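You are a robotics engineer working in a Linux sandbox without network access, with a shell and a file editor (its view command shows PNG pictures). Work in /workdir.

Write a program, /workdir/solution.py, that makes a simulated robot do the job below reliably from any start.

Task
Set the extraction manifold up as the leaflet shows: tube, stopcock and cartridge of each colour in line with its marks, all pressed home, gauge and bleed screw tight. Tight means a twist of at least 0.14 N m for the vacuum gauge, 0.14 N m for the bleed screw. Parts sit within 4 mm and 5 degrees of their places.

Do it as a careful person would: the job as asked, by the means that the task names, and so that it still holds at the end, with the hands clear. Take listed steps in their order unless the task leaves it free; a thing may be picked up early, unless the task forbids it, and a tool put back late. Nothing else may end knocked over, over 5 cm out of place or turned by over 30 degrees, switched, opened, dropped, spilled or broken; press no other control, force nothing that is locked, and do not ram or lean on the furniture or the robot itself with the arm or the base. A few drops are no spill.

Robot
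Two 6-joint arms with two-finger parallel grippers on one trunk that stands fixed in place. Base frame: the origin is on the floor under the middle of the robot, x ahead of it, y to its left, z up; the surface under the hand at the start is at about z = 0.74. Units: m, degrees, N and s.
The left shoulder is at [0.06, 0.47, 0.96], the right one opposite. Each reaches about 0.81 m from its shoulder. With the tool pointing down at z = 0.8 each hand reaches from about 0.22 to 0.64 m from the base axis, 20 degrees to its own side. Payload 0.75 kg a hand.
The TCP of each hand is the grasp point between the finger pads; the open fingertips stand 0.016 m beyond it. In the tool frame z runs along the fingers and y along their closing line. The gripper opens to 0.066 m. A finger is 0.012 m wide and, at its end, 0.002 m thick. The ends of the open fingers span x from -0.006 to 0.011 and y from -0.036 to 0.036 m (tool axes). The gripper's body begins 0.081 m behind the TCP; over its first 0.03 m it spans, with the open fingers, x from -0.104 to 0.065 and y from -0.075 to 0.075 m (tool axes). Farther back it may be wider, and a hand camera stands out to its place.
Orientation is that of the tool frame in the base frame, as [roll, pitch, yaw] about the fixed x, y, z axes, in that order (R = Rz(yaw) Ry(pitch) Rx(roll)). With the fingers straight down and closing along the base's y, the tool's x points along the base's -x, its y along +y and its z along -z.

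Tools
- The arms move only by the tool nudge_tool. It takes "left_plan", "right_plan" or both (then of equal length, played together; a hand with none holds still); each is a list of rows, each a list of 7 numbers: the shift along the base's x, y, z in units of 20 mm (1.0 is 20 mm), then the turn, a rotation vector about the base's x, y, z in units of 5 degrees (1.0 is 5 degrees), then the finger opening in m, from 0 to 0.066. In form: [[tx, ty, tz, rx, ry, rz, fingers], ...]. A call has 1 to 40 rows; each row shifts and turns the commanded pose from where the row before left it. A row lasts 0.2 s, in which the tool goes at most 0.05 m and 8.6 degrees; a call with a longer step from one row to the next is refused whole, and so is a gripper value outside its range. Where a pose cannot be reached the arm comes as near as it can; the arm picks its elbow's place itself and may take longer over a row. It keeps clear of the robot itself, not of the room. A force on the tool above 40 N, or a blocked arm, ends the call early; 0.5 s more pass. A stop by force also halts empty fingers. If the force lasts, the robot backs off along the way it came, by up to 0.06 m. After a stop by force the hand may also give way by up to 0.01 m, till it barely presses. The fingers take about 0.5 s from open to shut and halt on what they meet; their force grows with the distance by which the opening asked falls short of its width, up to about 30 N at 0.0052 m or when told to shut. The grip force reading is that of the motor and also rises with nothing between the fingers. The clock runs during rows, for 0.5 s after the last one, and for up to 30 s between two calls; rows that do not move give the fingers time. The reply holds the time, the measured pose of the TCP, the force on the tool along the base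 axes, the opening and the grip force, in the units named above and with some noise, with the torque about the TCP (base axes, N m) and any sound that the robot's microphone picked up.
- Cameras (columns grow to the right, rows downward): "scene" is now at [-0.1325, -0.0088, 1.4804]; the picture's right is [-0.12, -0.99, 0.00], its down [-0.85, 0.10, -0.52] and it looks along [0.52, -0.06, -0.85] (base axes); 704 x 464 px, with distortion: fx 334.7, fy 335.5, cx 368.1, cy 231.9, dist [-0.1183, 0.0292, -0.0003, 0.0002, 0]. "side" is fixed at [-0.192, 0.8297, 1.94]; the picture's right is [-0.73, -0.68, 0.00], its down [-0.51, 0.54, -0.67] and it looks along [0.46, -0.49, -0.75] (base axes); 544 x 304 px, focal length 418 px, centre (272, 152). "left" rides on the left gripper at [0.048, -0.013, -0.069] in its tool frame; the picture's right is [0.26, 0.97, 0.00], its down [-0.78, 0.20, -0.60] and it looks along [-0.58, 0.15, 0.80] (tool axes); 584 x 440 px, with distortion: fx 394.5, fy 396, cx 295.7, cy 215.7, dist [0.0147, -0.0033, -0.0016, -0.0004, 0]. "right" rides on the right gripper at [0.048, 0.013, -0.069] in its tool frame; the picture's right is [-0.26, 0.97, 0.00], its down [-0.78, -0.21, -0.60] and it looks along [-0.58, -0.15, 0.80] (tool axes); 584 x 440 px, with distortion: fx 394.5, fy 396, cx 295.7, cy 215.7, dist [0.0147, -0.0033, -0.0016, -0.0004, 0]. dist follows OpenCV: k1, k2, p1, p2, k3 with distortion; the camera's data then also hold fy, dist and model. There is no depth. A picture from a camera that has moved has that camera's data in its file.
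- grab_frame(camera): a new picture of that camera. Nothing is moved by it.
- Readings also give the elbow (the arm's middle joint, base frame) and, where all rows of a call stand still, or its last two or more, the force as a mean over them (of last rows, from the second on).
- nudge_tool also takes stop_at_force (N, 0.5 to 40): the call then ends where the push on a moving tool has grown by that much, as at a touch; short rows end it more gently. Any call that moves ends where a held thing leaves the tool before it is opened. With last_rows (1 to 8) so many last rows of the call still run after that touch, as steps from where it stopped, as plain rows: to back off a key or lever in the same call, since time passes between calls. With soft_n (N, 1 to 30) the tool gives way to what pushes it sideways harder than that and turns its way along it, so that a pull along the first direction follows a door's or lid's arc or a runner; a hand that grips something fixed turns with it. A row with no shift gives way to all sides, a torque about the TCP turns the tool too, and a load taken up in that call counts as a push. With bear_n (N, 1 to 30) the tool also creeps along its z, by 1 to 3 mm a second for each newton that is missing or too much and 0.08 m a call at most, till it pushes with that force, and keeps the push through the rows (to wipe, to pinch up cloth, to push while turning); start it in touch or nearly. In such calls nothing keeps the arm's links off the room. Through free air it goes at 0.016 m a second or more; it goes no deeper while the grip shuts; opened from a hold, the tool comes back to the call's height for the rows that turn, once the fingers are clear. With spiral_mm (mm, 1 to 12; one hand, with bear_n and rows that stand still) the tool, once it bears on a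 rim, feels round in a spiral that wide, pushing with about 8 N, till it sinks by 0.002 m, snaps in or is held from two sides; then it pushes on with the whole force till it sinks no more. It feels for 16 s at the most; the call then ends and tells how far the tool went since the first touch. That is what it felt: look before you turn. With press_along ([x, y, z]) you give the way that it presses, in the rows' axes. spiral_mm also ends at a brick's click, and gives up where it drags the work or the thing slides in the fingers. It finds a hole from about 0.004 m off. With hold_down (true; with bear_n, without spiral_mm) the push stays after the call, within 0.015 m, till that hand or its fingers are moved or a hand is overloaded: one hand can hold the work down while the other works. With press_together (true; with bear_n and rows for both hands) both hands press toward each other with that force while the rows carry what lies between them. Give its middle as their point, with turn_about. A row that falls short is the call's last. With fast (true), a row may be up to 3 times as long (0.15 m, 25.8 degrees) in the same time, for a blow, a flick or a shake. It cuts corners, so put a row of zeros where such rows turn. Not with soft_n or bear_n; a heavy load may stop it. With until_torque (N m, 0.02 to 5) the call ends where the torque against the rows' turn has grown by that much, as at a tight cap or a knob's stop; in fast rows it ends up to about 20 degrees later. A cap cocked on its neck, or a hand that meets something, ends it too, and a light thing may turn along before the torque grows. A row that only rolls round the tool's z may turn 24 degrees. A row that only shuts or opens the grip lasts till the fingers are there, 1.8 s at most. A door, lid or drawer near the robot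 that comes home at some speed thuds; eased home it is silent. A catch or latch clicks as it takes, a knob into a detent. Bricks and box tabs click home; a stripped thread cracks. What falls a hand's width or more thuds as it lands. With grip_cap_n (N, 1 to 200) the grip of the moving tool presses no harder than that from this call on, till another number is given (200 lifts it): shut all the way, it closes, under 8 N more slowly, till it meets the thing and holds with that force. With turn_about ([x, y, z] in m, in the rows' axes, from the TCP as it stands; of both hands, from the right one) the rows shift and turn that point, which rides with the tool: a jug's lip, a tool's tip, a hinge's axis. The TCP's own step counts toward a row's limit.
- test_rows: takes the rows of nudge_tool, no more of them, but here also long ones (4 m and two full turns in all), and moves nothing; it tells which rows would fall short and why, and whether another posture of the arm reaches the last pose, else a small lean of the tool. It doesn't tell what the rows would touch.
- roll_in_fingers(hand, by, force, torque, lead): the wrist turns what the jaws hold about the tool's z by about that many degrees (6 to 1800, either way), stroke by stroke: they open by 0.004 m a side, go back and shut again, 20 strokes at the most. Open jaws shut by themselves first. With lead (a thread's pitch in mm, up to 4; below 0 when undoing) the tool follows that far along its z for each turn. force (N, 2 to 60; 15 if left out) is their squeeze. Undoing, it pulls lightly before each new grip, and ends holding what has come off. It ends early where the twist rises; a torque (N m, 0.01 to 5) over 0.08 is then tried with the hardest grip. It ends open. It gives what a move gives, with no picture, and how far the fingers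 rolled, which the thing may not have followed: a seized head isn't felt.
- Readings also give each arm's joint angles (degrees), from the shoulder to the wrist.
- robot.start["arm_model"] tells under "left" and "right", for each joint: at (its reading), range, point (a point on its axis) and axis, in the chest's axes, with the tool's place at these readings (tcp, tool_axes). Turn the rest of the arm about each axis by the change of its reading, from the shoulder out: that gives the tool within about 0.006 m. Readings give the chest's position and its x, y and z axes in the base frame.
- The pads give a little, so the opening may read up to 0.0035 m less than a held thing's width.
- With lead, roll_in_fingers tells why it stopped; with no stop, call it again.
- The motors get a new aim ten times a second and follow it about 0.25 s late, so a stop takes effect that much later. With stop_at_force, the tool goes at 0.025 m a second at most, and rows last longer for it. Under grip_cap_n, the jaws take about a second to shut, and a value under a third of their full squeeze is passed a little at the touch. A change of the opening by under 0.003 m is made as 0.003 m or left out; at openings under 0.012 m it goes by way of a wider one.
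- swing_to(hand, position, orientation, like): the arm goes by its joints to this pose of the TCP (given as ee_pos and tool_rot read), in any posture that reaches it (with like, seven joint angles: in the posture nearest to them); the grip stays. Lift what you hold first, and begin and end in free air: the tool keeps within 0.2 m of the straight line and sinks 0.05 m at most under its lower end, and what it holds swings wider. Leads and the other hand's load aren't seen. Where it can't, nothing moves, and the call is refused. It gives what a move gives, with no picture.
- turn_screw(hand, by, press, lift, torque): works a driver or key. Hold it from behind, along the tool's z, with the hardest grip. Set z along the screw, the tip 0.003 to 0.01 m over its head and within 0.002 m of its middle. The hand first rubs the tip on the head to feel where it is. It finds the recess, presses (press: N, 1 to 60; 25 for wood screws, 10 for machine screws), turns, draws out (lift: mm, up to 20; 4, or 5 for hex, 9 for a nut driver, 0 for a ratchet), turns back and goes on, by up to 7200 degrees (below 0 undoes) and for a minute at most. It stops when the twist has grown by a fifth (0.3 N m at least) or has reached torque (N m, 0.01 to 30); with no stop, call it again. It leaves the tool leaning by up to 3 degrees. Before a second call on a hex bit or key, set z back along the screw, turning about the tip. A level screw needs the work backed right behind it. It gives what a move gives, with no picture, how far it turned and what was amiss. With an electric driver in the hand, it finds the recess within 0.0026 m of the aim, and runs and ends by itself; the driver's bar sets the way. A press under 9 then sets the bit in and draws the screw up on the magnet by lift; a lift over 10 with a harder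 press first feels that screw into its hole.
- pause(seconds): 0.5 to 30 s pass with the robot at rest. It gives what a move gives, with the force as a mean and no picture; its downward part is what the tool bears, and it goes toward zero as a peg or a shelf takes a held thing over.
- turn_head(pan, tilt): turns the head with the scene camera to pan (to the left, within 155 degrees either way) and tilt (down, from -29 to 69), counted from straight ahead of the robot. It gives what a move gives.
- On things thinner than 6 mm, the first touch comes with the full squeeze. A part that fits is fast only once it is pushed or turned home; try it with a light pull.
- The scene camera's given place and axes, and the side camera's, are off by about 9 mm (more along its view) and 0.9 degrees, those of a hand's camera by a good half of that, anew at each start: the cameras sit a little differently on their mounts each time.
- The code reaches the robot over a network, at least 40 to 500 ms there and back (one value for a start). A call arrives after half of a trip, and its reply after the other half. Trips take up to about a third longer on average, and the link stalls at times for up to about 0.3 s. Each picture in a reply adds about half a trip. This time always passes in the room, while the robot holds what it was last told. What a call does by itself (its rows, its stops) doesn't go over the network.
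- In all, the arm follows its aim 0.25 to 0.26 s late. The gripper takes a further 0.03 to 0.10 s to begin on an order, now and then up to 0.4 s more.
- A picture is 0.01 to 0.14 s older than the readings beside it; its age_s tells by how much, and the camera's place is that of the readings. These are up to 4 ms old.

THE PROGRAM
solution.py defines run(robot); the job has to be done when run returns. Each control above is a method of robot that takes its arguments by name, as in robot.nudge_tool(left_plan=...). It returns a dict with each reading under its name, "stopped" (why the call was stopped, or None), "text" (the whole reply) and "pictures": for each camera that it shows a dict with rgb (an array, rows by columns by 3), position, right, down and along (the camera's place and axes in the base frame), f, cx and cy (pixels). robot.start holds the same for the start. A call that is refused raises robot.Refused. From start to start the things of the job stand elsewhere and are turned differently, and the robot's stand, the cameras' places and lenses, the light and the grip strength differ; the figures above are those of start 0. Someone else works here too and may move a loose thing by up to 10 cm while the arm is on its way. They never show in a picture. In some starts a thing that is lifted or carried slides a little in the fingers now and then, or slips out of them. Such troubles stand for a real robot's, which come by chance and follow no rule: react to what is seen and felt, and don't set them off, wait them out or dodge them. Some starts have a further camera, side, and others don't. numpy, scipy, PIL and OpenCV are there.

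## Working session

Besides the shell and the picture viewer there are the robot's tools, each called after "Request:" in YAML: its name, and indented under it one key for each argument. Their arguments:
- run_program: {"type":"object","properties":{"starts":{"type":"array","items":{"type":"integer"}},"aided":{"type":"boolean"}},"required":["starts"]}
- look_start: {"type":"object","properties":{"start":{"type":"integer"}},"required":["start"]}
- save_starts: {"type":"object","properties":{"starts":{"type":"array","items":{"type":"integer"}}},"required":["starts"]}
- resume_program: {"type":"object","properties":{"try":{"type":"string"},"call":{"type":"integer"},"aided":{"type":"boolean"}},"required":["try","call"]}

Start 0 reads:
clock: 0.0
left_ee_pos: [0.3653, 0.6635, 0.9734]
left_tool_rot: [-179.0, -1.8, 180.0]
left_contact_force: [0.4, -0.1, 0.3]
left_torque: [0.01, -0.03, -0.01]
left_grip_width: 0.066
left_finger_force: 0.1
left_joint angles: [-32.3, 4.0, 0.0, 101.9, -0.2, 76.2, -32.3]
left_elbow: [0.1278, 0.5131, 1.255]
right_ee_pos: [0.3577, -0.2162, 1.0293]
right_tool_rot: [-179.6, -0.5, -179.9]
right_contact_force: [-1.1, -0.5, -0.3]
right_torque: [-0.06, 0.01, -0.02]
right_grip_width: 0.066
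right_finger_force: 0.0
right_joint angles: [40.4, 6.7, 0.0, 87.5, 0.1, 86.5, 40.3]
right_elbow: [0.132, -0.409, 1.2511]
chest position: [0.0001, 0.0, 0.9601]
chest axes: [[1.0, 0.0, 0.0], [0.0, 1.0, 0.0], [0.0, 0.0, 1.0]]
head pan, tilt: [-6.7, 58.5]
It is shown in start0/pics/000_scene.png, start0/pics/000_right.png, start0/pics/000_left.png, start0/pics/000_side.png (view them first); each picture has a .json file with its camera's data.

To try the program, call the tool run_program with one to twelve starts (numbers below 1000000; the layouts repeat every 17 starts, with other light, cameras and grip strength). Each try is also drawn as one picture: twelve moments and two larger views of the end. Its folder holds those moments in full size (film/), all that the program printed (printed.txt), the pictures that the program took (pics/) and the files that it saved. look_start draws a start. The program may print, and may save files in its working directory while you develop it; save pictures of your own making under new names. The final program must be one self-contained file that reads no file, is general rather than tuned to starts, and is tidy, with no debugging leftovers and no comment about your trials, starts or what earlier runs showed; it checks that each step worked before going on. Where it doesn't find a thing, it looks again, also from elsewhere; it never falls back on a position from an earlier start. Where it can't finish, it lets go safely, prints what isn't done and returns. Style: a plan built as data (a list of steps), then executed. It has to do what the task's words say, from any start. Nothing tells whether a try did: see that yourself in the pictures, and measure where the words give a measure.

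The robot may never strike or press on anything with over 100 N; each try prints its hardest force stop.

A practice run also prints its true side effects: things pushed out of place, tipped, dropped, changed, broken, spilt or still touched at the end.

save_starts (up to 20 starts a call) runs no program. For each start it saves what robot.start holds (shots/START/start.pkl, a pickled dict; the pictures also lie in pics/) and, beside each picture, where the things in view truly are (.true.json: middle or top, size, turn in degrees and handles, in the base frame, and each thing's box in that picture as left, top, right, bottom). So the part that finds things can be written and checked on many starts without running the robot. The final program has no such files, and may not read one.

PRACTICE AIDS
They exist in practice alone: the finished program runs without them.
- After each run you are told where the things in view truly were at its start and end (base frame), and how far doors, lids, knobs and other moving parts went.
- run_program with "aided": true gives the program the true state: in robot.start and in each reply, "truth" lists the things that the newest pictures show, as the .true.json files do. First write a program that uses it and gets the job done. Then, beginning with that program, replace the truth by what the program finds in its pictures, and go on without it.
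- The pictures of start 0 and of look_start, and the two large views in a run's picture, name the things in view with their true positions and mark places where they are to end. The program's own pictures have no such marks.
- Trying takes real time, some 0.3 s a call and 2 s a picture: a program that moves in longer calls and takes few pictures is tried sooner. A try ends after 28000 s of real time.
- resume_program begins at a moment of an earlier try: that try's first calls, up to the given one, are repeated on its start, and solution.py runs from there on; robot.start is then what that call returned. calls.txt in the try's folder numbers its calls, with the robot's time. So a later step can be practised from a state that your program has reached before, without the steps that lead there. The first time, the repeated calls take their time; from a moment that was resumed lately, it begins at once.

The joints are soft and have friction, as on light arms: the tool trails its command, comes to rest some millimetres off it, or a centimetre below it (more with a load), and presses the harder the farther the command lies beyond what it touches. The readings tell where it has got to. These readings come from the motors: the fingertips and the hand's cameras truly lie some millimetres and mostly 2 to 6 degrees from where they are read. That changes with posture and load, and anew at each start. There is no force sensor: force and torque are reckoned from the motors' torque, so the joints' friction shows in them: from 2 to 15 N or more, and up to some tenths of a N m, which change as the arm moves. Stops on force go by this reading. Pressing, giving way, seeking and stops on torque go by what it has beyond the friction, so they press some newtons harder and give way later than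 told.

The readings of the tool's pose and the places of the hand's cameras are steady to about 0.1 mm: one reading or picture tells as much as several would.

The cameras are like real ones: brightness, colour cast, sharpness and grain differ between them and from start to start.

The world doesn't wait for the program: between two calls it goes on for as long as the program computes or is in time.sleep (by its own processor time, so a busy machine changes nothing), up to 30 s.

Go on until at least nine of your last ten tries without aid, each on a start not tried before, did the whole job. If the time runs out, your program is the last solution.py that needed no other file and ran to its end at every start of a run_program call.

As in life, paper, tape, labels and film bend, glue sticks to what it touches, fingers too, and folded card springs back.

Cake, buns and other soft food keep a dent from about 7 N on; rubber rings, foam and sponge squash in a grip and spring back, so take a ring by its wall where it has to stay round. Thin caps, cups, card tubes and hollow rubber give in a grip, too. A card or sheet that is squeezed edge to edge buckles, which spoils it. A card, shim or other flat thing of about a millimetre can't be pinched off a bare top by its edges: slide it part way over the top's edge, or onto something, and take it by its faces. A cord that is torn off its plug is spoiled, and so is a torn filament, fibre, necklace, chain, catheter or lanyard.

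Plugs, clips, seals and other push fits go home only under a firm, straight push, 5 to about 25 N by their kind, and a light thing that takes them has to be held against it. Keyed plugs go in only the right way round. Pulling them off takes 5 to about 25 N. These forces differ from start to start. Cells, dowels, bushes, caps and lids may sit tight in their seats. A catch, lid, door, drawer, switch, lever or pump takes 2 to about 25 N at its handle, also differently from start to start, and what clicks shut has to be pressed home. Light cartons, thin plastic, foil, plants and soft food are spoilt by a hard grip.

```bash
cd /workdir && ls -laR . | head -50 && cat start0/pics/*.json && nproc && free -g && python3 -c "import cv2, scipy, numpy; print(cv2.__version__, scipy.__version__, numpy.__version__)"
```

```text
.:
total 16
drwxr-xr-x  4 agent agent 4096 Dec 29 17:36 .
drwxr-xr-x 22 root  root  4096 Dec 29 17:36 ..
drwxr-xr-x  2 agent agent 4096 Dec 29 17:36 pics
drwxr-xr-x  3 agent agent 4096 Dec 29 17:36 start0

./pics:
total 8
drwxr-xr-x 2 agent agent 4096 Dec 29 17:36 .
drwxr-xr-x 4 agent agent 4096 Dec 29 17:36 ..

./start0:
total 12
drwxr-xr-x 3 agent agent 4096 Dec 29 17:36 .
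drwxr-xr-x 4 agent agent 4096 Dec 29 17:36 ..
drwxr-xr-x 2 agent agent 4096 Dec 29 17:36 pics

./start0/pics:
total 1404
drwxr-xr-x 2 agent agent   4096 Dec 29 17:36 .
drwxr-xr-x 3 agent agent   4096 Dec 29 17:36 ..
-rw-r--r-- 1 agent agent    279 Jan  1  1970 000_left.json
-rw-r--r-- 1 agent agent 280804 Jan  1  1970 000_left.png
-rw-r--r-- 1 agent agent    277 Jan  1  1970 000_right.json
-rw-r--r-- 1 agent agent 341841 Jan  1  1970 000_right.png
-rw-r--r-- 1 agent agent    279 Jan  1  1970 000_scene.json
-rw-r--r-- 1 agent agent 502176 Jan  1  1970 000_scene.png
-rw-r--r-- 1 agent agent    194 Jan  1  1970 000_side.json
-rw-r--r-- 1 agent agent 281188 Jan  1  1970 000_side.png
{"position": [0.3194, 0.6524, 1.0433], "right": [-0.2557, 0.9667, -0.0086], "down": [0.7947, 0.2153, 0.5675], "along": [0.5505, 0.1383, -0.8233], "f": 394.5, "cx": 295.7, "cy": 215.7, "fy": 396.0, "dist": [0.0147, -0.0033, -0.0016, -0.0004, 0], "model": "radial", "age_s": 0.099}{"position": [0.3109, -0.2033, 1.099], "right": [0.2544, 0.9671, -0.0092], "down": [0.7817, -0.2, 0.5907], "along": [0.5694, -0.1575, -0.8069], "f": 394.5, "cx": 295.7, "cy": 215.7, "fy": 396.0, "dist": [0.0147, -0.0033, -0.0016, -0.0004, 0], "model": "radial", "age_s": 0.108}{"position": [-0.1325, -0.0088, 1.4804], "right": [-0.1172, -0.9931, 0.0], "down": [-0.8467, 0.0999, -0.5226], "along": [0.519, -0.0612, -0.8526], "f": 334.7, "cx": 368.1, "cy": 231.9, "fy": 335.5, "dist": [-0.1183, 0.0292, -0.0003, 0.0002, 0], "model": "radial", "age_s": 0.107}{"position": [-0.192, 0.8297, 1.94], "right": [-0.7295, -0.684, 0.0], "down": [-0.5097, 0.5436, -0.6669], "along": [0.4561, -0.4865, -0.7452], "f": 417.6, "cx": 272.0, "cy": 152.0, "age_s": 0.1}2
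               total        used        free      shared  buff/cache   available
Mem:               3           0           3           0           0           3
Swap:              0           0           0
4.12.0 1.16.1 2.3.5
```

View /workdir/start0/pics/000_scene.png

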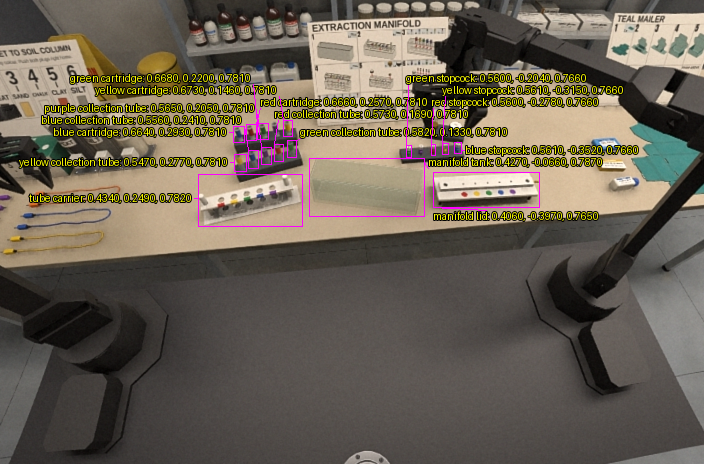

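View /workdir/start0/pics/000_right.png

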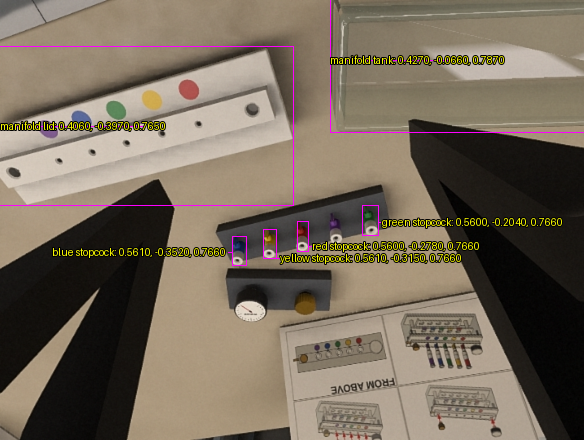

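View /workdir/start0/pics/000_left.png

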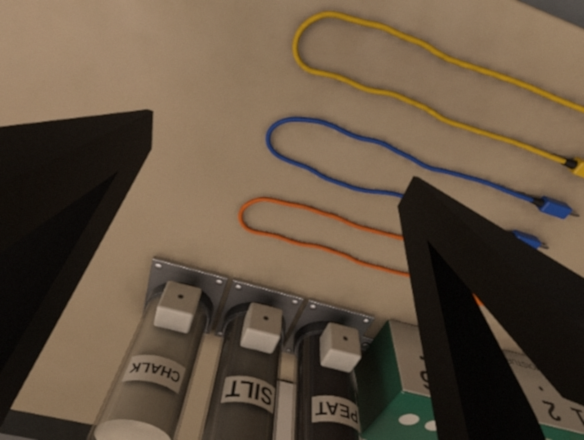

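View /workdir/start0/pics/000_side.png

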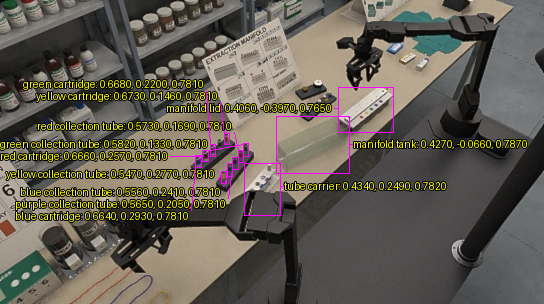

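Request:
save_starts:
  starts: [0,1,2,3,4,5,6,7,8,9,10,11,12,13,14,15,16]

```text
shots/0: start.pkl, pics/000_scene.true.json, pics/000_right.true.json, pics/000_left.true.json, pics/000_side.true.json
shots/1: start.pkl, pics/000_scene.true.json, pics/000_right.true.json, pics/000_left.true.json, pics/000_side.true.json
shots/2: start.pkl, pics/000_scene.true.json, pics/000_right.true.json, pics/000_left.true.json, pics/000_side.true.json
shots/3: start.pkl, pics/000_scene.true.json, pics/000_right.true.json, pics/000_left.true.json, pics/000_side.true.json
shots/4: start.pkl, pics/000_scene.true.json, pics/000_right.true.json, pics/000_left.true.json, pics/000_side.true.json
shots/5: start.pkl, pics/000_scene.true.json, pics/000_right.true.json, pics/000_left.true.json, pics/000_side.true.json
shots/6: start.pkl, pics/000_scene.true.json, pics/000_right.true.json, pics/000_left.true.json, pics/000_side.true.json
shots/7: start.pkl, pics/000_scene.true.json, pics/000_right.true.json, pics/000_left.true.json, pics/000_side.true.json
shots/8: start.pkl, pics/000_scene.true.json, pics/000_right.true.json, pics/000_left.true.json, pics/000_side.true.json
shots/9: start.pkl, pics/000_scene.true.json, pics/000_right.true.json, pics/000_left.true.json, pics/000_side.true.json
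shots/10: start.pkl, pics/000_scene.true.json, pics/000_right.true.json, pics/000_left.true.json, pics/000_side.true.json
shots/11: start.pkl, pics/000_scene.true.json, pics/000_right.true.json, pics/000_left.true.json, pics/000_side.true.json
shots/12: start.pkl, pics/000_scene.true.json, pics/000_right.true.json, pics/000_left.true.json, pics/000_side.true.json
shots/13: start.pkl, pics/000_scene.true.json, pics/000_right.true.json, pics/000_left.true.json, pics/000_side.true.json
shots/14: start.pkl, pics/000_scene.true.json, pics/000_right.true.json, pics/000_left.true.json, pics/000_side.true.json
shots/15: start.pkl, pics/000_scene.true.json, pics/000_right.true.json, pics/000_left.true.json, pics/000_side.true.json
shots/16: start.pkl, pics/000_scene.true.json, pics/000_right.true.json, pics/000_left.true.json, pics/000_side.true.json
```

```bash
cd /workdir && ls shots/0 shots/0/pics && cat shots/0/pics/000_scene.true.json && echo && cat shots/0/pics/000_right.true.json && python3 -c "
import pickle
s=pickle.load(open('shots/0/start.pkl','rb'))
for k,v in s.items():
    if k!='pictures': print(k, repr(v)[:3000])
for k,v in s['pictures'].items(): print(k,{a:(b if a!='rgb' else b.shape) for a,b in v.items()})
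"
```

```text
shots/0:
pics
start.pkl

shots/0/pics:
000_left.json
000_left.png
000_left.true.json
000_right.json
000_right.png
000_right.true.json
000_scene.json
000_scene.png
000_scene.true.json
000_side.json
000_side.png
000_side.true.json
{"time_s": 0.0, "things": [{"name": "manifold tank", "centre": [0.427, -0.066, 0.787], "size": [0.28, 0.078, 0.095], "yaw": -105.0, "tilt": 0, "foot_top_z": [0.74, 0.835], "box": [309, 158, 424, 216]}, {"name": "tube carrier", "centre": [0.434, 0.249, 0.782], "size": [0.265, 0.063, 0.084], "yaw": -80.0, "tilt": 0, "foot_top_z": [0.74, 0.824], "box": [198, 174, 302, 226]}, {"name": "manifold lid", "centre": [0.406, -0.397, 0.765], "size": [0.292, 0.078, 0.05], "yaw": -91.0, "tilt": 0, "foot_top_z": [0.74, 0.79], "box": [433, 172, 539, 207]}, {"name": "red collection tube", "centre": [0.573, 0.169, 0.781], "size": [0.016, 0.016, 0.075], "yaw": -76.0, "tilt": 0, "foot_top_z": [0.744, 0.819], "box": [274, 144, 283, 161]}, {"name": "yellow collection tube", "centre": [0.547, 0.277, 0.781], "size": [0.016, 0.016, 0.075], "yaw": -76.0, "tilt": 0, "foot_top_z": [0.744, 0.819], "box": [234, 154, 246, 171]}, {"name": "green collection tube", "centre": [0.582, 0.133, 0.781], "size": [0.016, 0.016, 0.075], "yaw": -76.0, "tilt": 0, "foot_top_z": [0.744, 0.819], "box": [287, 140, 296, 157]}, {"name": "blue collection tube", "centre": [0.556, 0.241, 0.781], "size": [0.016, 0.016, 0.075], "yaw": -76.0, "tilt": 0, "foot_top_z": [0.744, 0.819], "box": [248, 150, 258, 168]}, {"name": "purple collection tube", "centre": [0.565, 0.205, 0.781], "size": [0.016, 0.016, 0.075], "yaw": -76.0, "tilt": 0, "foot_top_z": [0.744, 0.819], "box": [261, 147, 271, 164]}, {"name": "red stopcock", "centre": [0.56, -0.278, 0.766], "size": [0.012, 0.021, 0.036], "yaw":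 -90.0, "tilt": 0, "foot_top_z": [0.748, 0.784], "box": [431, 144, 435, 155]}, {"name": "red cartridge", "centre": [0.666, 0.257, 0.781], "size": [0.02, 0.02, 0.074], "yaw": -86.0, "tilt": 0, "foot_top_z": [0.744, 0.818], "box": [246, 124, 256, 140]}, {"name": "yellow stopcock", "centre": [0.561, -0.315, 0.766], "size": [0.012, 0.021, 0.036], "yaw": -90.0, "tilt": 0, "foot_top_z": [0.748, 0.784], "box": [442, 143, 448, 154]}, {"name": "yellow cartridge", "centre": [0.673, 0.146, 0.781], "size": [0.02, 0.02, 0.074], "yaw": -86.0, "tilt": 0, "foot_top_z": [0.744, 0.818], "box": [283, 120, 292, 136]}, {"name": "green stopcock", "centre": [0.56, -0.204, 0.766], "size": [0.012, 0.021, 0.036], "yaw": -90.0, "tilt": 0, "foot_top_z": [0.748, 0.784], "box": [406, 145, 411, 157]}, {"name": "green cartridge", "centre": [0.668, 0.22, 0.781], "size": [0.02, 0.02, 0.074], "yaw": -86.0, "tilt": 0, "foot_top_z": [0.744, 0.818], "box": [257, 123, 268, 139]}, {"name": "blue stopcock", "centre": [0.561, -0.352, 0.766], "size": [0.012, 0.021, 0.036], "yaw": -90.0, "tilt": 0, "foot_top_z": [0.748, 0.784], "box": [454, 142, 461, 153]}, {"name": "blue cartridge", "centre": [0.664, 0.293, 0.781], "size": [0.02, 0.02, 0.074], "yaw": -86.0, "tilt": 0, "foot_top_z": [0.744, 0.818], "box": [233, 126, 244, 142]}]}
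{"time_s": 0.0, "things": [{"name": "manifold tank", "centre": [0.427, -0.066, 0.787], "size": [0.28, 0.078, 0.095], "yaw": -105.0, "tilt": 0, "foot_top_z": [0.74, 0.835], "box": [330, -12, 594, 132]}, {"name": "tube carrier", "centre": [0.434, 0.249, 0.782], "size": [0.265, 0.063, 0.084], "yaw": -80.0, "tilt": 0, "foot_top_z": [0.74, 0.824]}, {"name": "manifold lid", "centre": [0.406, -0.397, 0.765], "size": [0.292, 0.078, 0.05], "yaw": -91.0, "tilt": 0, "foot_top_z": [0.74, 0.79], "box": [-3, 46, 293, 205]}, {"name": "red collection tube", "centre": [0.573, 0.169, 0.781], "size": [0.016, 0.016, 0.075], "yaw": -76.0, "tilt": 0, "foot_top_z": [0.744, 0.819]}, {"name": "yellow collection tube", "centre": [0.547, 0.277, 0.781], "size": [0.016, 0.016, 0.075], "yaw": -76.0, "tilt": 0, "foot_top_z": [0.744, 0.819]}, {"name": "green collection tube", "centre": [0.582, 0.133, 0.781], "size": [0.016, 0.016, 0.075], "yaw": -76.0, "tilt": 0, "foot_top_z": [0.744, 0.819]}, {"name": "blue collection tube", "centre": [0.556, 0.241, 0.781], "size": [0.016, 0.016, 0.075], "yaw": -76.0, "tilt": 0, "foot_top_z": [0.744, 0.819]}, {"name": "purple collection tube", "centre": [0.565, 0.205, 0.781], "size": [0.016, 0.016, 0.075], "yaw": -76.0, "tilt": 0, "foot_top_z": [0.744, 0.819]}, {"name": "red stopcock", "centre": [0.56, -0.278, 0.766], "size": [0.012, 0.021, 0.036], "yaw": -90.0, "tilt": 0, "foot_top_z": [0.748, 0.784], "box": [297, 221, 308, 251]}, {"name": "red cartridge", "centre": [0.666, 0.257, 0.781], "size": [0.02, 0.02, 0.074], "yaw": -86.0, "tilt": 0, "foot_top_z": [0.744, 0.818]}, {"name": "yellow stopcock", "centre": [0.561, -0.315, 0.766], "size": [0.012, 0.021, 0.036], "yaw": -90.0, "tilt": 0, "foot_top_z": [0.748, 0.784], "box": [263, 229, 276, 258]}, {"name": "yellow cartridge",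 "centre": [0.673, 0.146, 0.781], "size": [0.02, 0.02, 0.074], "yaw": -86.0, "tilt": 0, "foot_top_z": [0.744, 0.818]}, {"name": "green stopcock", "centre": [0.56, -0.204, 0.766], "size": [0.012, 0.021, 0.036], "yaw": -90.0, "tilt": 0, "foot_top_z": [0.748, 0.784], "box": [362, 205, 378, 235]}, {"name": "green cartridge", "centre": [0.668, 0.22, 0.781], "size": [0.02, 0.02, 0.074], "yaw": -86.0, "tilt": 0, "foot_top_z": [0.744, 0.818]}, {"name": "blue stopcock", "centre": [0.561, -0.352, 0.766], "size": [0.012, 0.021, 0.036], "yaw": -90.0, "tilt": 0, "foot_top_z": [0.748, 0.784], "box": [232, 236, 246, 265]}, {"name": "blue cartridge", "centre": [0.664, 0.293, 0.781], "size": [0.02, 0.02, 0.074], "yaw": -86.0, "tilt": 0, "foot_top_z": [0.744, 0.818]}]}stopped None
text 'clock: 0.0\nleft_ee_pos: [0.3653, 0.6635, 0.9734]\nleft_tool_rot: [-179.0, -1.8, 180.0]\nleft_contact_force: [0.4, -0.1, 0.3]\nleft_torque: [0.01, -0.03, -0.01]\nleft_grip_width: 0.066\nleft_finger_force: 0.1\nleft_joint angles: [-32.3, 4.0, 0.0, 101.9, -0.2, 76.2, -32.3]\nleft_elbow: [0.1278, 0.5131, 1.255]\nright_ee_pos: [0.3577, -0.2162, 1.0293]\nright_tool_rot: [-179.6, -0.5, -179.9]\nright_contact_force: [-1.1, -0.5, -0.3]\nright_torque: [-0.06, 0.01, -0.02]\nright_grip_width: 0.066\nright_finger_force: 0.0\nright_joint angles: [40.4, 6.7, 0.0, 87.5, 0.1, 86.5, 40.3]\nright_elbow: [0.132, -0.409, 1.2511]\nchest position: [0.0001, 0.0, 0.9601]\nchest axes: [[1.0, 0.0, 0.0], [0.0, 1.0, 0.0], [0.0, 0.0, 1.0]]\nhead pan, tilt: [-6.7, 58.5]'
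clock 0.0
left_ee_pos [0.3653, 0.6635, 0.9734]
left_tool_rot [-179.0, -1.8, 180.0]
left_contact_force [0.4, -0.1, 0.3]
left_torque [0.01, -0.03, -0.01]
left_grip_width 0.066
left_finger_force 0.1
left_joint angles [-32.3, 4.0, 0.0, 101.9, -0.2, 76.2, -32.3]
left_elbow [0.1278, 0.5131, 1.255]
right_ee_pos [0.3577, -0.2162, 1.0293]
right_tool_rot [-179.6, -0.5, -179.9]
right_contact_force [-1.1, -0.5, -0.3]
right_torque [-0.06, 0.01, -0.02]
right_grip_width 0.066
right_finger_force 0.0
right_joint angles [40.4, 6.7, 0.0, 87.5, 0.1, 86.5, 40.3]
right_elbow [0.132, -0.409, 1.2511]
chest position [0.0001, 0.0, 0.9601]
chest axes [[1.0, 0.0, 0.0], [0.0, 1.0, 0.0], [0.0, 0.0, 1.0]]
head pan, tilt [-6.7, 58.5]
arm_model {'left': {'at': [-32.25, 3.99, 0.0, 101.95, -0.18, 76.17, -32.25], 'range': [[-175.0, 175.0], [-104.0, 70.0], [0.0, 0.0], [2.0, 178.0], [-175.0, 175.0], [-105.0, 126.0], [-175.0, 175.0]], 'point': [[0.06, 0.47, -0.0481], [0.06, 0.47, 0.0], [0.06, 0.47, 0.0], [0.1279, 0.5128, 0.2951], [0.2905, 0.6155, 0.2402], [0.3718, 0.6668, 0.2128], [0.3684, 0.665, 0.1081]], 'axis': [[0.0, 0.0, -1.0], [-0.5337, 0.8457, 0.0], [0.0, 0.0, 0.0], [-0.5337, 0.8457, 0.0], [-0.8132, -0.5132, 0.2746], [-0.5329, 0.8462, 0.0031], [0.0327, 0.017, 0.9993]], 'slides': [False, False, False, False, False, False, False], 'tcp': [0.3654, 0.6634, 0.0132], 'tool_axes': [[-0.9995, 0.0003, 0.0319], [-0.0003, 0.9999, -0.017], [-0.0319, -0.017, -0.9993]]}, 'right': {'at': [40.42, 6.71, 0.0, 87.48, 0.07, 86.46, 40.27], 'range': [[-175.0, 175.0], [-104.0, 70.0], [0.0, 0.0], [2.0, 178.0], [-175.0, 175.0], [-105.0, 126.0], [-175.0, 175.0]], 'point': [[0.06, -0.47, -0.048], [0.06, -0.47, 0.0], [0.06, -0.47, 0.0], [0.1317, -0.4089, 0.291], [0.2836, -0.2796, 0.2764], [0.3595, -0.2149, 0.2691], [0.3585, -0.2156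, 0.1643]], 'axis': [[0.0, 0.0, 1.0], [-0.6484, 0.7613, 0.0], [0.0, 0.0, 0.0], [-0.6484, 0.7613, 0.0], [0.7593, 0.6466, -0.073], [-0.6483, 0.7614, 0.0011], [-0.0094, -0.0065, -0.9999]], 'slides': [False, False, False, False, False, False, False], 'tcp': [0.3577, -0.2162, 0.0693], 'tool_axes': [[-1.0, -0.0017, 0.0086], [-0.0017, 1.0, -0.0065], [-0.0086, -0.0065, -0.9999]]}}
scene {'position': array([-0.1325, -0.0088,  1.4804]), 'right': array([-0.1172, -0.9931,  0.    ]), 'down': array([-0.8467,  0.0999, -0.5226]), 'along': array([ 0.519 , -0.0612, -0.8526]), 'f': 334.7, 'cx': 368.1, 'cy': 231.9, 'fy': 335.5, 'dist': array([-0.1183,  0.0292, -0.0003,  0.0002,  0.    ]), 'model': 'radial', 'age_s': 0.107, 'rgb': (464, 704, 3)}
right {'position': array([ 0.3109, -0.2033,  1.099 ]), 'right': array([ 0.2544,  0.9671, -0.0092]), 'down': array([ 0.7817, -0.2   ,  0.5907]), 'along': array([ 0.5694, -0.1575, -0.8069]), 'f': 394.5, 'cx': 295.7, 'cy': 215.7, 'fy': 396.0, 'dist': array([ 0.0147, -0.0033, -0.0016, -0.0004,  0.    ]), 'model': 'radial', 'age_s': 0.108, 'rgb': (440, 584, 3)}
left {'position': array([0.3194, 0.6524, 1.0433]), 'right': array([-0.2557,  0.9667, -0.0086]), 'down': array([0.7947, 0.2153, 0.5675]), 'along': array([ 0.5505,  0.1383, -0.8233]), 'f': 394.5, 'cx': 295.7, 'cy': 215.7, 'fy': 396.0, 'dist': array([ 0.0147, -0.0033, -0.0016, -0.0004,  0.    ]), 'model': 'radial', 'age_s': 0.099, 'rgb': (440, 584, 3)}
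side {'position': array([-0.192 ,  0.8297,  1.94  ]), 'right': array([-0.7295, -0.684 ,  0.    ]), 'down': array([-0.5097,  0.5436, -0.6669]), 'along': array([ 0.4561, -0.4865, -0.7452]), 'f': 417.6, 'cx': 272.0, 'cy': 152.0, 'age_s': 0.1, 'rgb': (304, 544, 3)}
```

```bash
cd /workdir && python3 -c "
import json,pickle
for s in range(17):
    seen={}
    for c in ['scene','right','left','side']:
        try: t=json.load(open(f'shots/{s}/pics/000_{c}.true.json'))
        except Exception as e: continue
        for th in t['things']: seen[th['name']]=th
    st=pickle.load(open(f'shots/{s}/start.pkl','rb'))
    print('==',s,st['left_ee_pos'],st['right_ee_pos'],st['head pan, tilt'],st['pictures']['scene']['position'],list(st['pictures']))
    o=[]
    for n,th in seen.items():
        o.append('%s %s y%d'%(n.replace('collection ','').replace('manifold ',''),th['centre'],th['yaw']))
    print('; '.join(o[:3]+[x for x in o[3:] if x.startswith('red') or 'gauge' in x or 'bleed' in x]), len(o))
"
python3 -c "
from PIL import Image
im=Image.open('/workdir/shots/0/pics/000_scene.png').crop((180,0,560,240)).resize((1520,960),Image.LANCZOS); im.save('/tmp/a.png')
im=Image.open('/workdir/shots/0/pics/000_right.png').resize((1168,880),Image.LANCZOS); im.save('/tmp/b.png')"
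```

```text
== 0 [0.3653, 0.6635, 0.9734] [0.3577, -0.2162, 1.0293] [-6.7, 58.5] [-0.1325 -0.0088  1.4804] ['scene', 'right', 'left', 'side']
tank [0.427, -0.066, 0.787] y-105; tube carrier [0.434, 0.249, 0.782] y-80; lid [0.406, -0.397, 0.765] y-91; red tube [0.573, 0.169, 0.781] y-76; red stopcock [0.56, -0.278, 0.766] y-90; red cartridge [0.666, 0.257, 0.781] y-86 16
== 1 [0.3837, 0.633, 1.0015] [0.3266, -0.2619, 1.1186] [-10.8, 41.3] [-0.115  -0.0176  1.5059] ['scene', 'right', 'left', 'side']
tank [0.61, -0.09, 0.787] y119; tube carrier [0.443, 0.08, 0.782] y-90; lid [0.438, -0.398, 0.765] y-84; red tube [0.55, 0.176, 0.781] y-119; red stopcock [0.56, -0.404, 0.766] y-77; red cartridge [0.68, 0.251, 0.781] y-82 16
== 2 [0.3539, 0.0046, 0.9858] [0.3373, -0.2474, 1.0761] [1.7, 64.3] [-0.14    0.0021  1.4732] ['scene', 'right', 'left', 'side']
tank [0.387, -0.079, 0.787] y-160; tube carrier [0.265, 0.291, 0.782] y-86; lid [0.296, -0.337, 0.765] y-88; red tube [0.42, 0.253, 0.781] y-63; red stopcock [0.41, -0.357, 0.766] y-96; red cartridge [0.515, 0.328, 0.781] y-87 16
== 3 [0.2617, 0.1255, 1.0764] [0.3309, -0.1257, 0.9882] [0.1, 52.9] [-1.2510e-01  2.0000e-04  1.4881e+00] ['scene', 'right', 'left', 'side']
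tank [0.423, 0.066, 0.787] y169; tube carrier [0.314, 0.318, 0.782] y-91; lid [0.345, -0.202, 0.765] y80; red tube [0.409, 0.211, 0.781] y-92; red stopcock [0.473, -0.22, 0.766] y-88; red cartridge [0.547, 0.323, 0.781] y-102 16
== 4 [0.2889, -0.0186, 0.9849] [0.3251, -0.3137, 1.0821] [-4.6, 54.5] [-0.1273 -0.0064  1.4858] ['scene', 'right', 'left', 'side']
tank [0.464, -0.133, 0.787] y-93; tube carrier [0.326, 0.245, 0.782] y-97; lid [0.302, -0.445, 0.765] y-96; red tube [0.435, 0.142, 0.781] y-85; red stopcock [0.434, -0.413, 0.766] y-95; red cartridge [0.532, 0.189, 0.781] y-105 16
== 5 [0.3588, 0.6792, 1.0572] [0.3038, -0.1822, 1.0853] [0.1, 46.8] [-1.1840e-01  2.0000e-04  1.4972e+00] ['scene', 'right', 'left', 'side']
tank [0.524, -0.037, 0.787] y7; tube carrier [0.383, 0.399, 0.782] y87; lid [0.374, -0.279, 0.765] y-89; red tube [0.486, 0.253, 0.781] y-82; red stopcock [0.516, -0.275, 0.766] y-96; red cartridge [0.658, 0.359, 0.781] y-89 16
== 6 [0.2829, 0.0659, 1.0549] [0.4576, -0.3659, 1.0334] [14.3, 48.6] [-0.1229  0.0215  1.4945] ['scene', 'right', 'left', 'side']
tank [0.491, -0.054, 0.787] y-105; tube carrier [0.298, 0.302, 0.782] y-95; lid [0.283, -0.06, 0.765] y95; red tube [0.399, 0.226, 0.781] y-101; red stopcock [0.391, -0.343, 0.766] y-87; red cartridge [0.521, 0.257, 0.781] y-68 16
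== 7 [0.2847, 0.0544, 1.0636] [0.344, -0.2373, 1.0979] [-5.1, 39.5] [-0.1122 -0.0083  1.5089] ['scene', 'right', 'left', 'side']
tank [0.515, -0.019, 0.787] y-50; tube carrier [0.38, 0.275, 0.782] y88; lid [0.403, -0.314, 0.765] y-91; red tube [0.505, 0.198, 0.781] y-88; red stopcock [0.499, -0.349, 0.766] y-103; red cartridge [0.61, 0.294, 0.781] y-65 16
== 8 [0.346, 0.076, 1.0366] [0.2963, -0.1943, 1.0917] [-2.7, 51.5] [-0.1236 -0.0039  1.4901] ['scene', 'right', 'left', 'side']
tank [0.579, -0.027, 0.787] y-70; tube carrier [0.392, 0.092, 0.782] y76; lid [0.398, -0.257, 0.765] y-93; red tube [0.533, 0.259, 0.781] y-79; red stopcock [0.491, -0.336, 0.766] y-89; red cartridge [0.634, 0.292, 0.781] y-80 16
== 9 [0.3517, 0.0401, 1.0071] [0.3844, -0.3124, 1.0596] [-9.8, 60.7] [-0.1359 -0.0123  1.4776] ['scene', 'right', 'left', 'side']
tank [0.428, -0.029, 0.787] y-113; tube carrier [0.254, 0.256, 0.782] y-90; lid [0.245, -0.306, 0.765] y-93; red tube [0.333, 0.25, 0.781] y-96; red stopcock [0.353, -0.287, 0.766] y-88; red cartridge [0.432, 0.294, 0.781] y-100 16
== 10 [0.3537, 0.0172, 1.011] [0.3895, -0.3792, 1.0149] [-5.0, 52.9] [-0.1253 -0.0071  1.4881] ['scene', 'right', 'left', 'side']
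tank [0.459, -0.129, 0.787] y168; tube carrier [0.275, 0.111, 0.782] y76; lid [0.288, -0.394, 0.765] y-83; red tube [0.376, 0.154, 0.781] y-91; red stopcock [0.394, -0.314, 0.766] y-87; red cartridge [0.534, 0.247, 0.781] y-75 16
== 11 [0.3475, 0.0684, 1.0301] [0.4332, -0.3361, 1.0458] [4.7, 56.3] [-0.1295  0.0064  1.4833] ['scene', 'right', 'left', 'side']
tank [0.39, -0.026, 0.787] y5; tube carrier [0.44, 0.419, 0.782] y-149; lid [0.283, -0.254, 0.765] y-95; red tube [0.302, 0.153, 0.781] y-105; red stopcock [0.411, -0.302, 0.766] y-104; red cartridge [0.557, 0.227, 0.781] y-86 16
== 12 [0.3206, 0.1511, 1.0361] [0.3104, -0.1714, 1.0908] [15.9, 60.1] [-0.1369  0.02    1.4783] ['scene', 'right', 'left', 'side']
tank [0.507, 0.029, 0.787] y-110; tube carrier [0.332, 0.316, 0.782] y-90; lid [0.328, -0.173, 0.765] y-104; red tube [0.456, 0.272, 0.781] y-90; red stopcock [0.456, -0.232, 0.766] y-89; red cartridge [0.518, 0.33, 0.781] y-90 16
== 13 [0.2861, 0.0464, 1.0491] [0.4061, -0.3069, 1.0306] [-6.9, 52.3] [-0.125  -0.0099  1.489 ] ['scene', 'right', 'left', 'side']
tank [0.481, 0.019, 0.787] y-1; tube carrier [0.379, 0.368, 0.782] y-100; lid [0.353, -0.316, 0.765] y-97; red tube [0.472, 0.263, 0.781] y-91; red stopcock [0.445, -0.31, 0.766] y-90; red cartridge [0.564, 0.322, 0.781] y-89 16
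== 14 [0.3499, 0.0534, 0.9867] [0.4024, -0.3353, 1.0165] [2.9, 58.1] [-0.1315  0.0039  1.4809] ['scene', 'right', 'left', 'side']
tank [0.472, -0.05, 0.787] y-177; tube carrier [0.307, 0.176, 0.782] y-90; lid [0.333, -0.305, 0.765] y95; red tube [0.464, 0.209, 0.781] y-66; red stopcock [0.433, -0.383, 0.766] y-89; red cartridge [0.568, 0.273, 0.781] y-98 16
== 15 [0.3503, 0.0515, 0.9866] [0.4007, -0.3463, 1.0998] [9.6, 59.1] [-0.1338  0.0124  1.4797] ['scene', 'right', 'left', 'side']
tank [0.589, -0.06, 0.787] y84; tube carrier [0.326, 0.31, 0.782] y-92; lid [0.354, -0.283, 0.765] y-93; red tube [0.409, 0.193, 0.781] y-95; red stopcock [0.486, -0.346, 0.766] y-93; red cartridge [0.554, 0.249, 0.781] y-57 16
== 16 [0.3425, 0.0911, 0.9875] [0.3745, -0.1858, 1.0097] [-7.6, 53.0] [-0.1259 -0.0109  1.488 ] ['scene', 'right', 'left', 'side']
tank [0.526, 0.0, 0.787] y-43; tube carrier [0.334, 0.295, 0.782] y-87; lid [0.318, -0.368, 0.765] y-93; red tube [0.42, 0.216, 0.781] y-87; red stopcock [0.46, -0.288, 0.766] y-121; red cartridge [0.523, 0.279, 0.781] y-94 16
```

View /tmp/a.png

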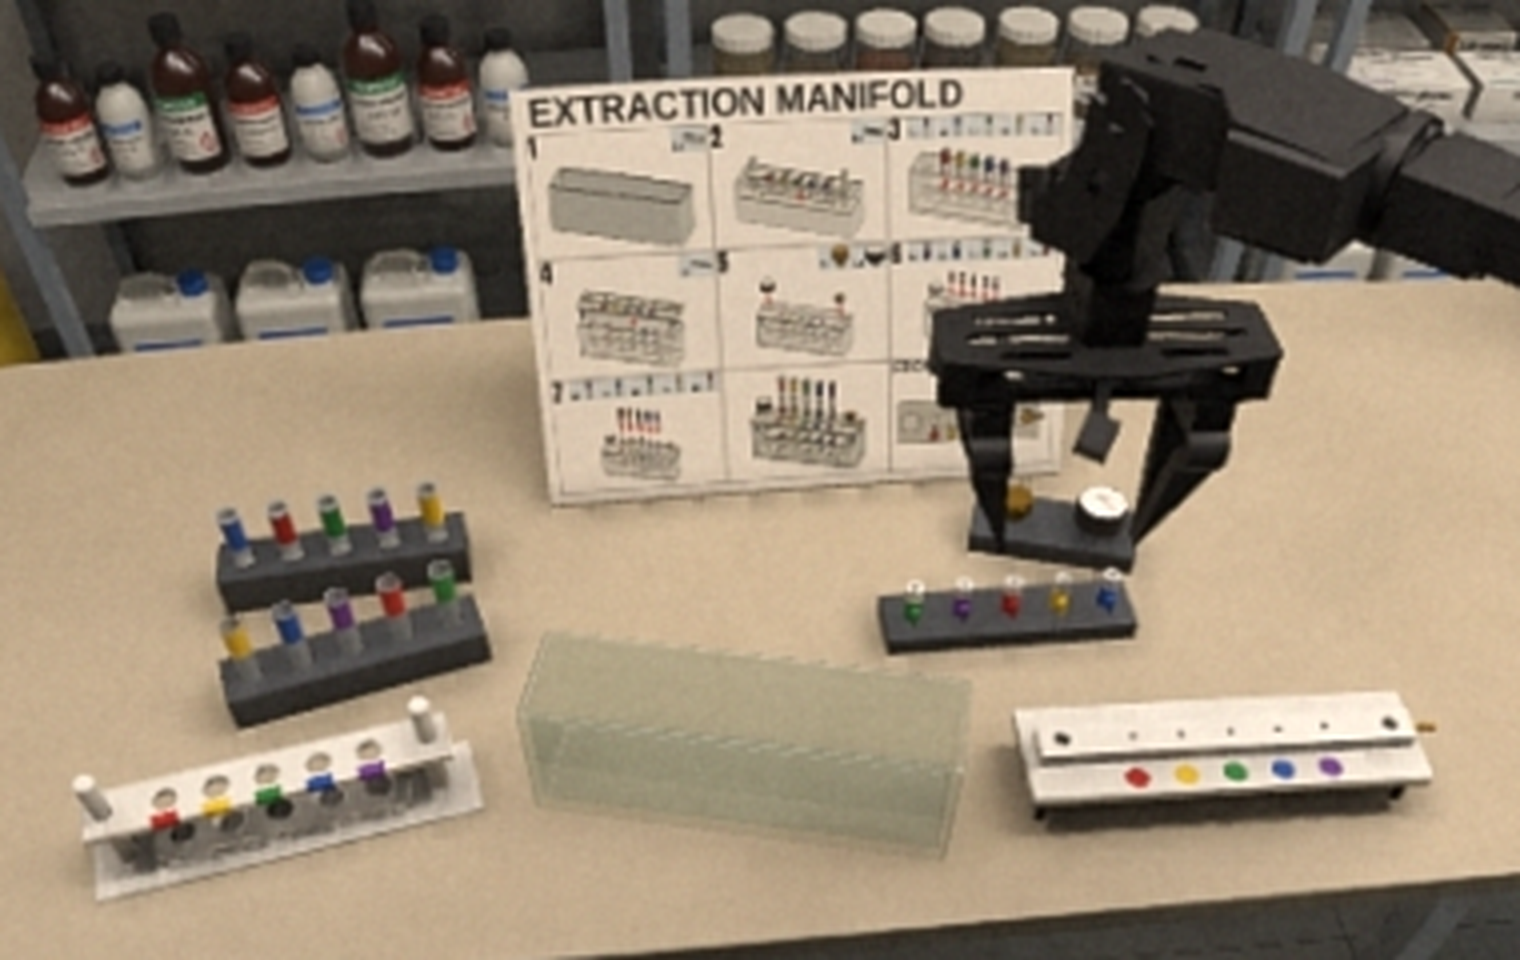

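View /tmp/b.png

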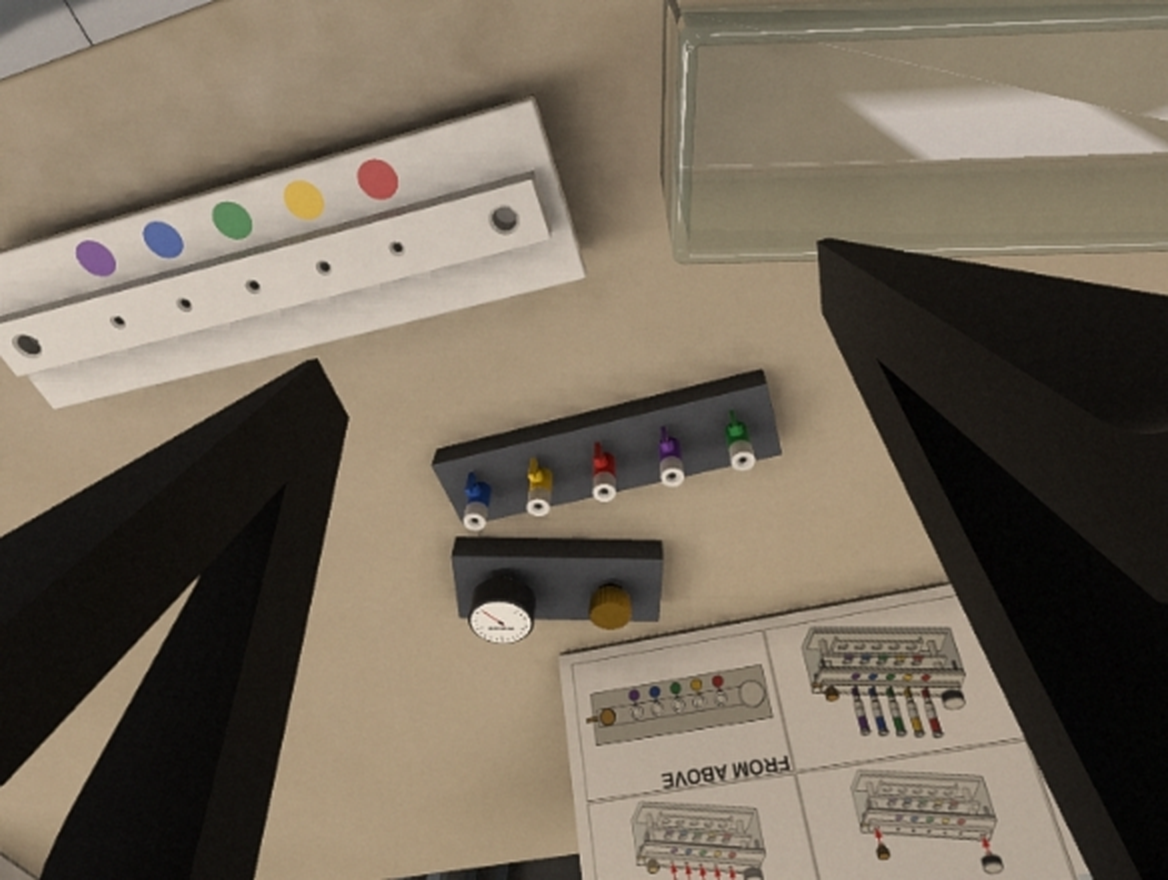

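```bash
cd /workdir && python3 -c "
from PIL import Image, ImageDraw
for g,ss in enumerate([range(0,6),range(6,12),range(12,17)]):
    M=Image.new('RGB',(1408,1392))
    for i,s in enumerate(ss):
        im=Image.open(f'shots/{s}/pics/000_scene.png'); ImageDraw.Draw(im).text((5,440),str(s),fill='yellow')
        M.paste(im,((i%2)*704,(i//2)*464))
    M.save(f'/tmp/m{g}.png')
"
```

```text
(no output)
```

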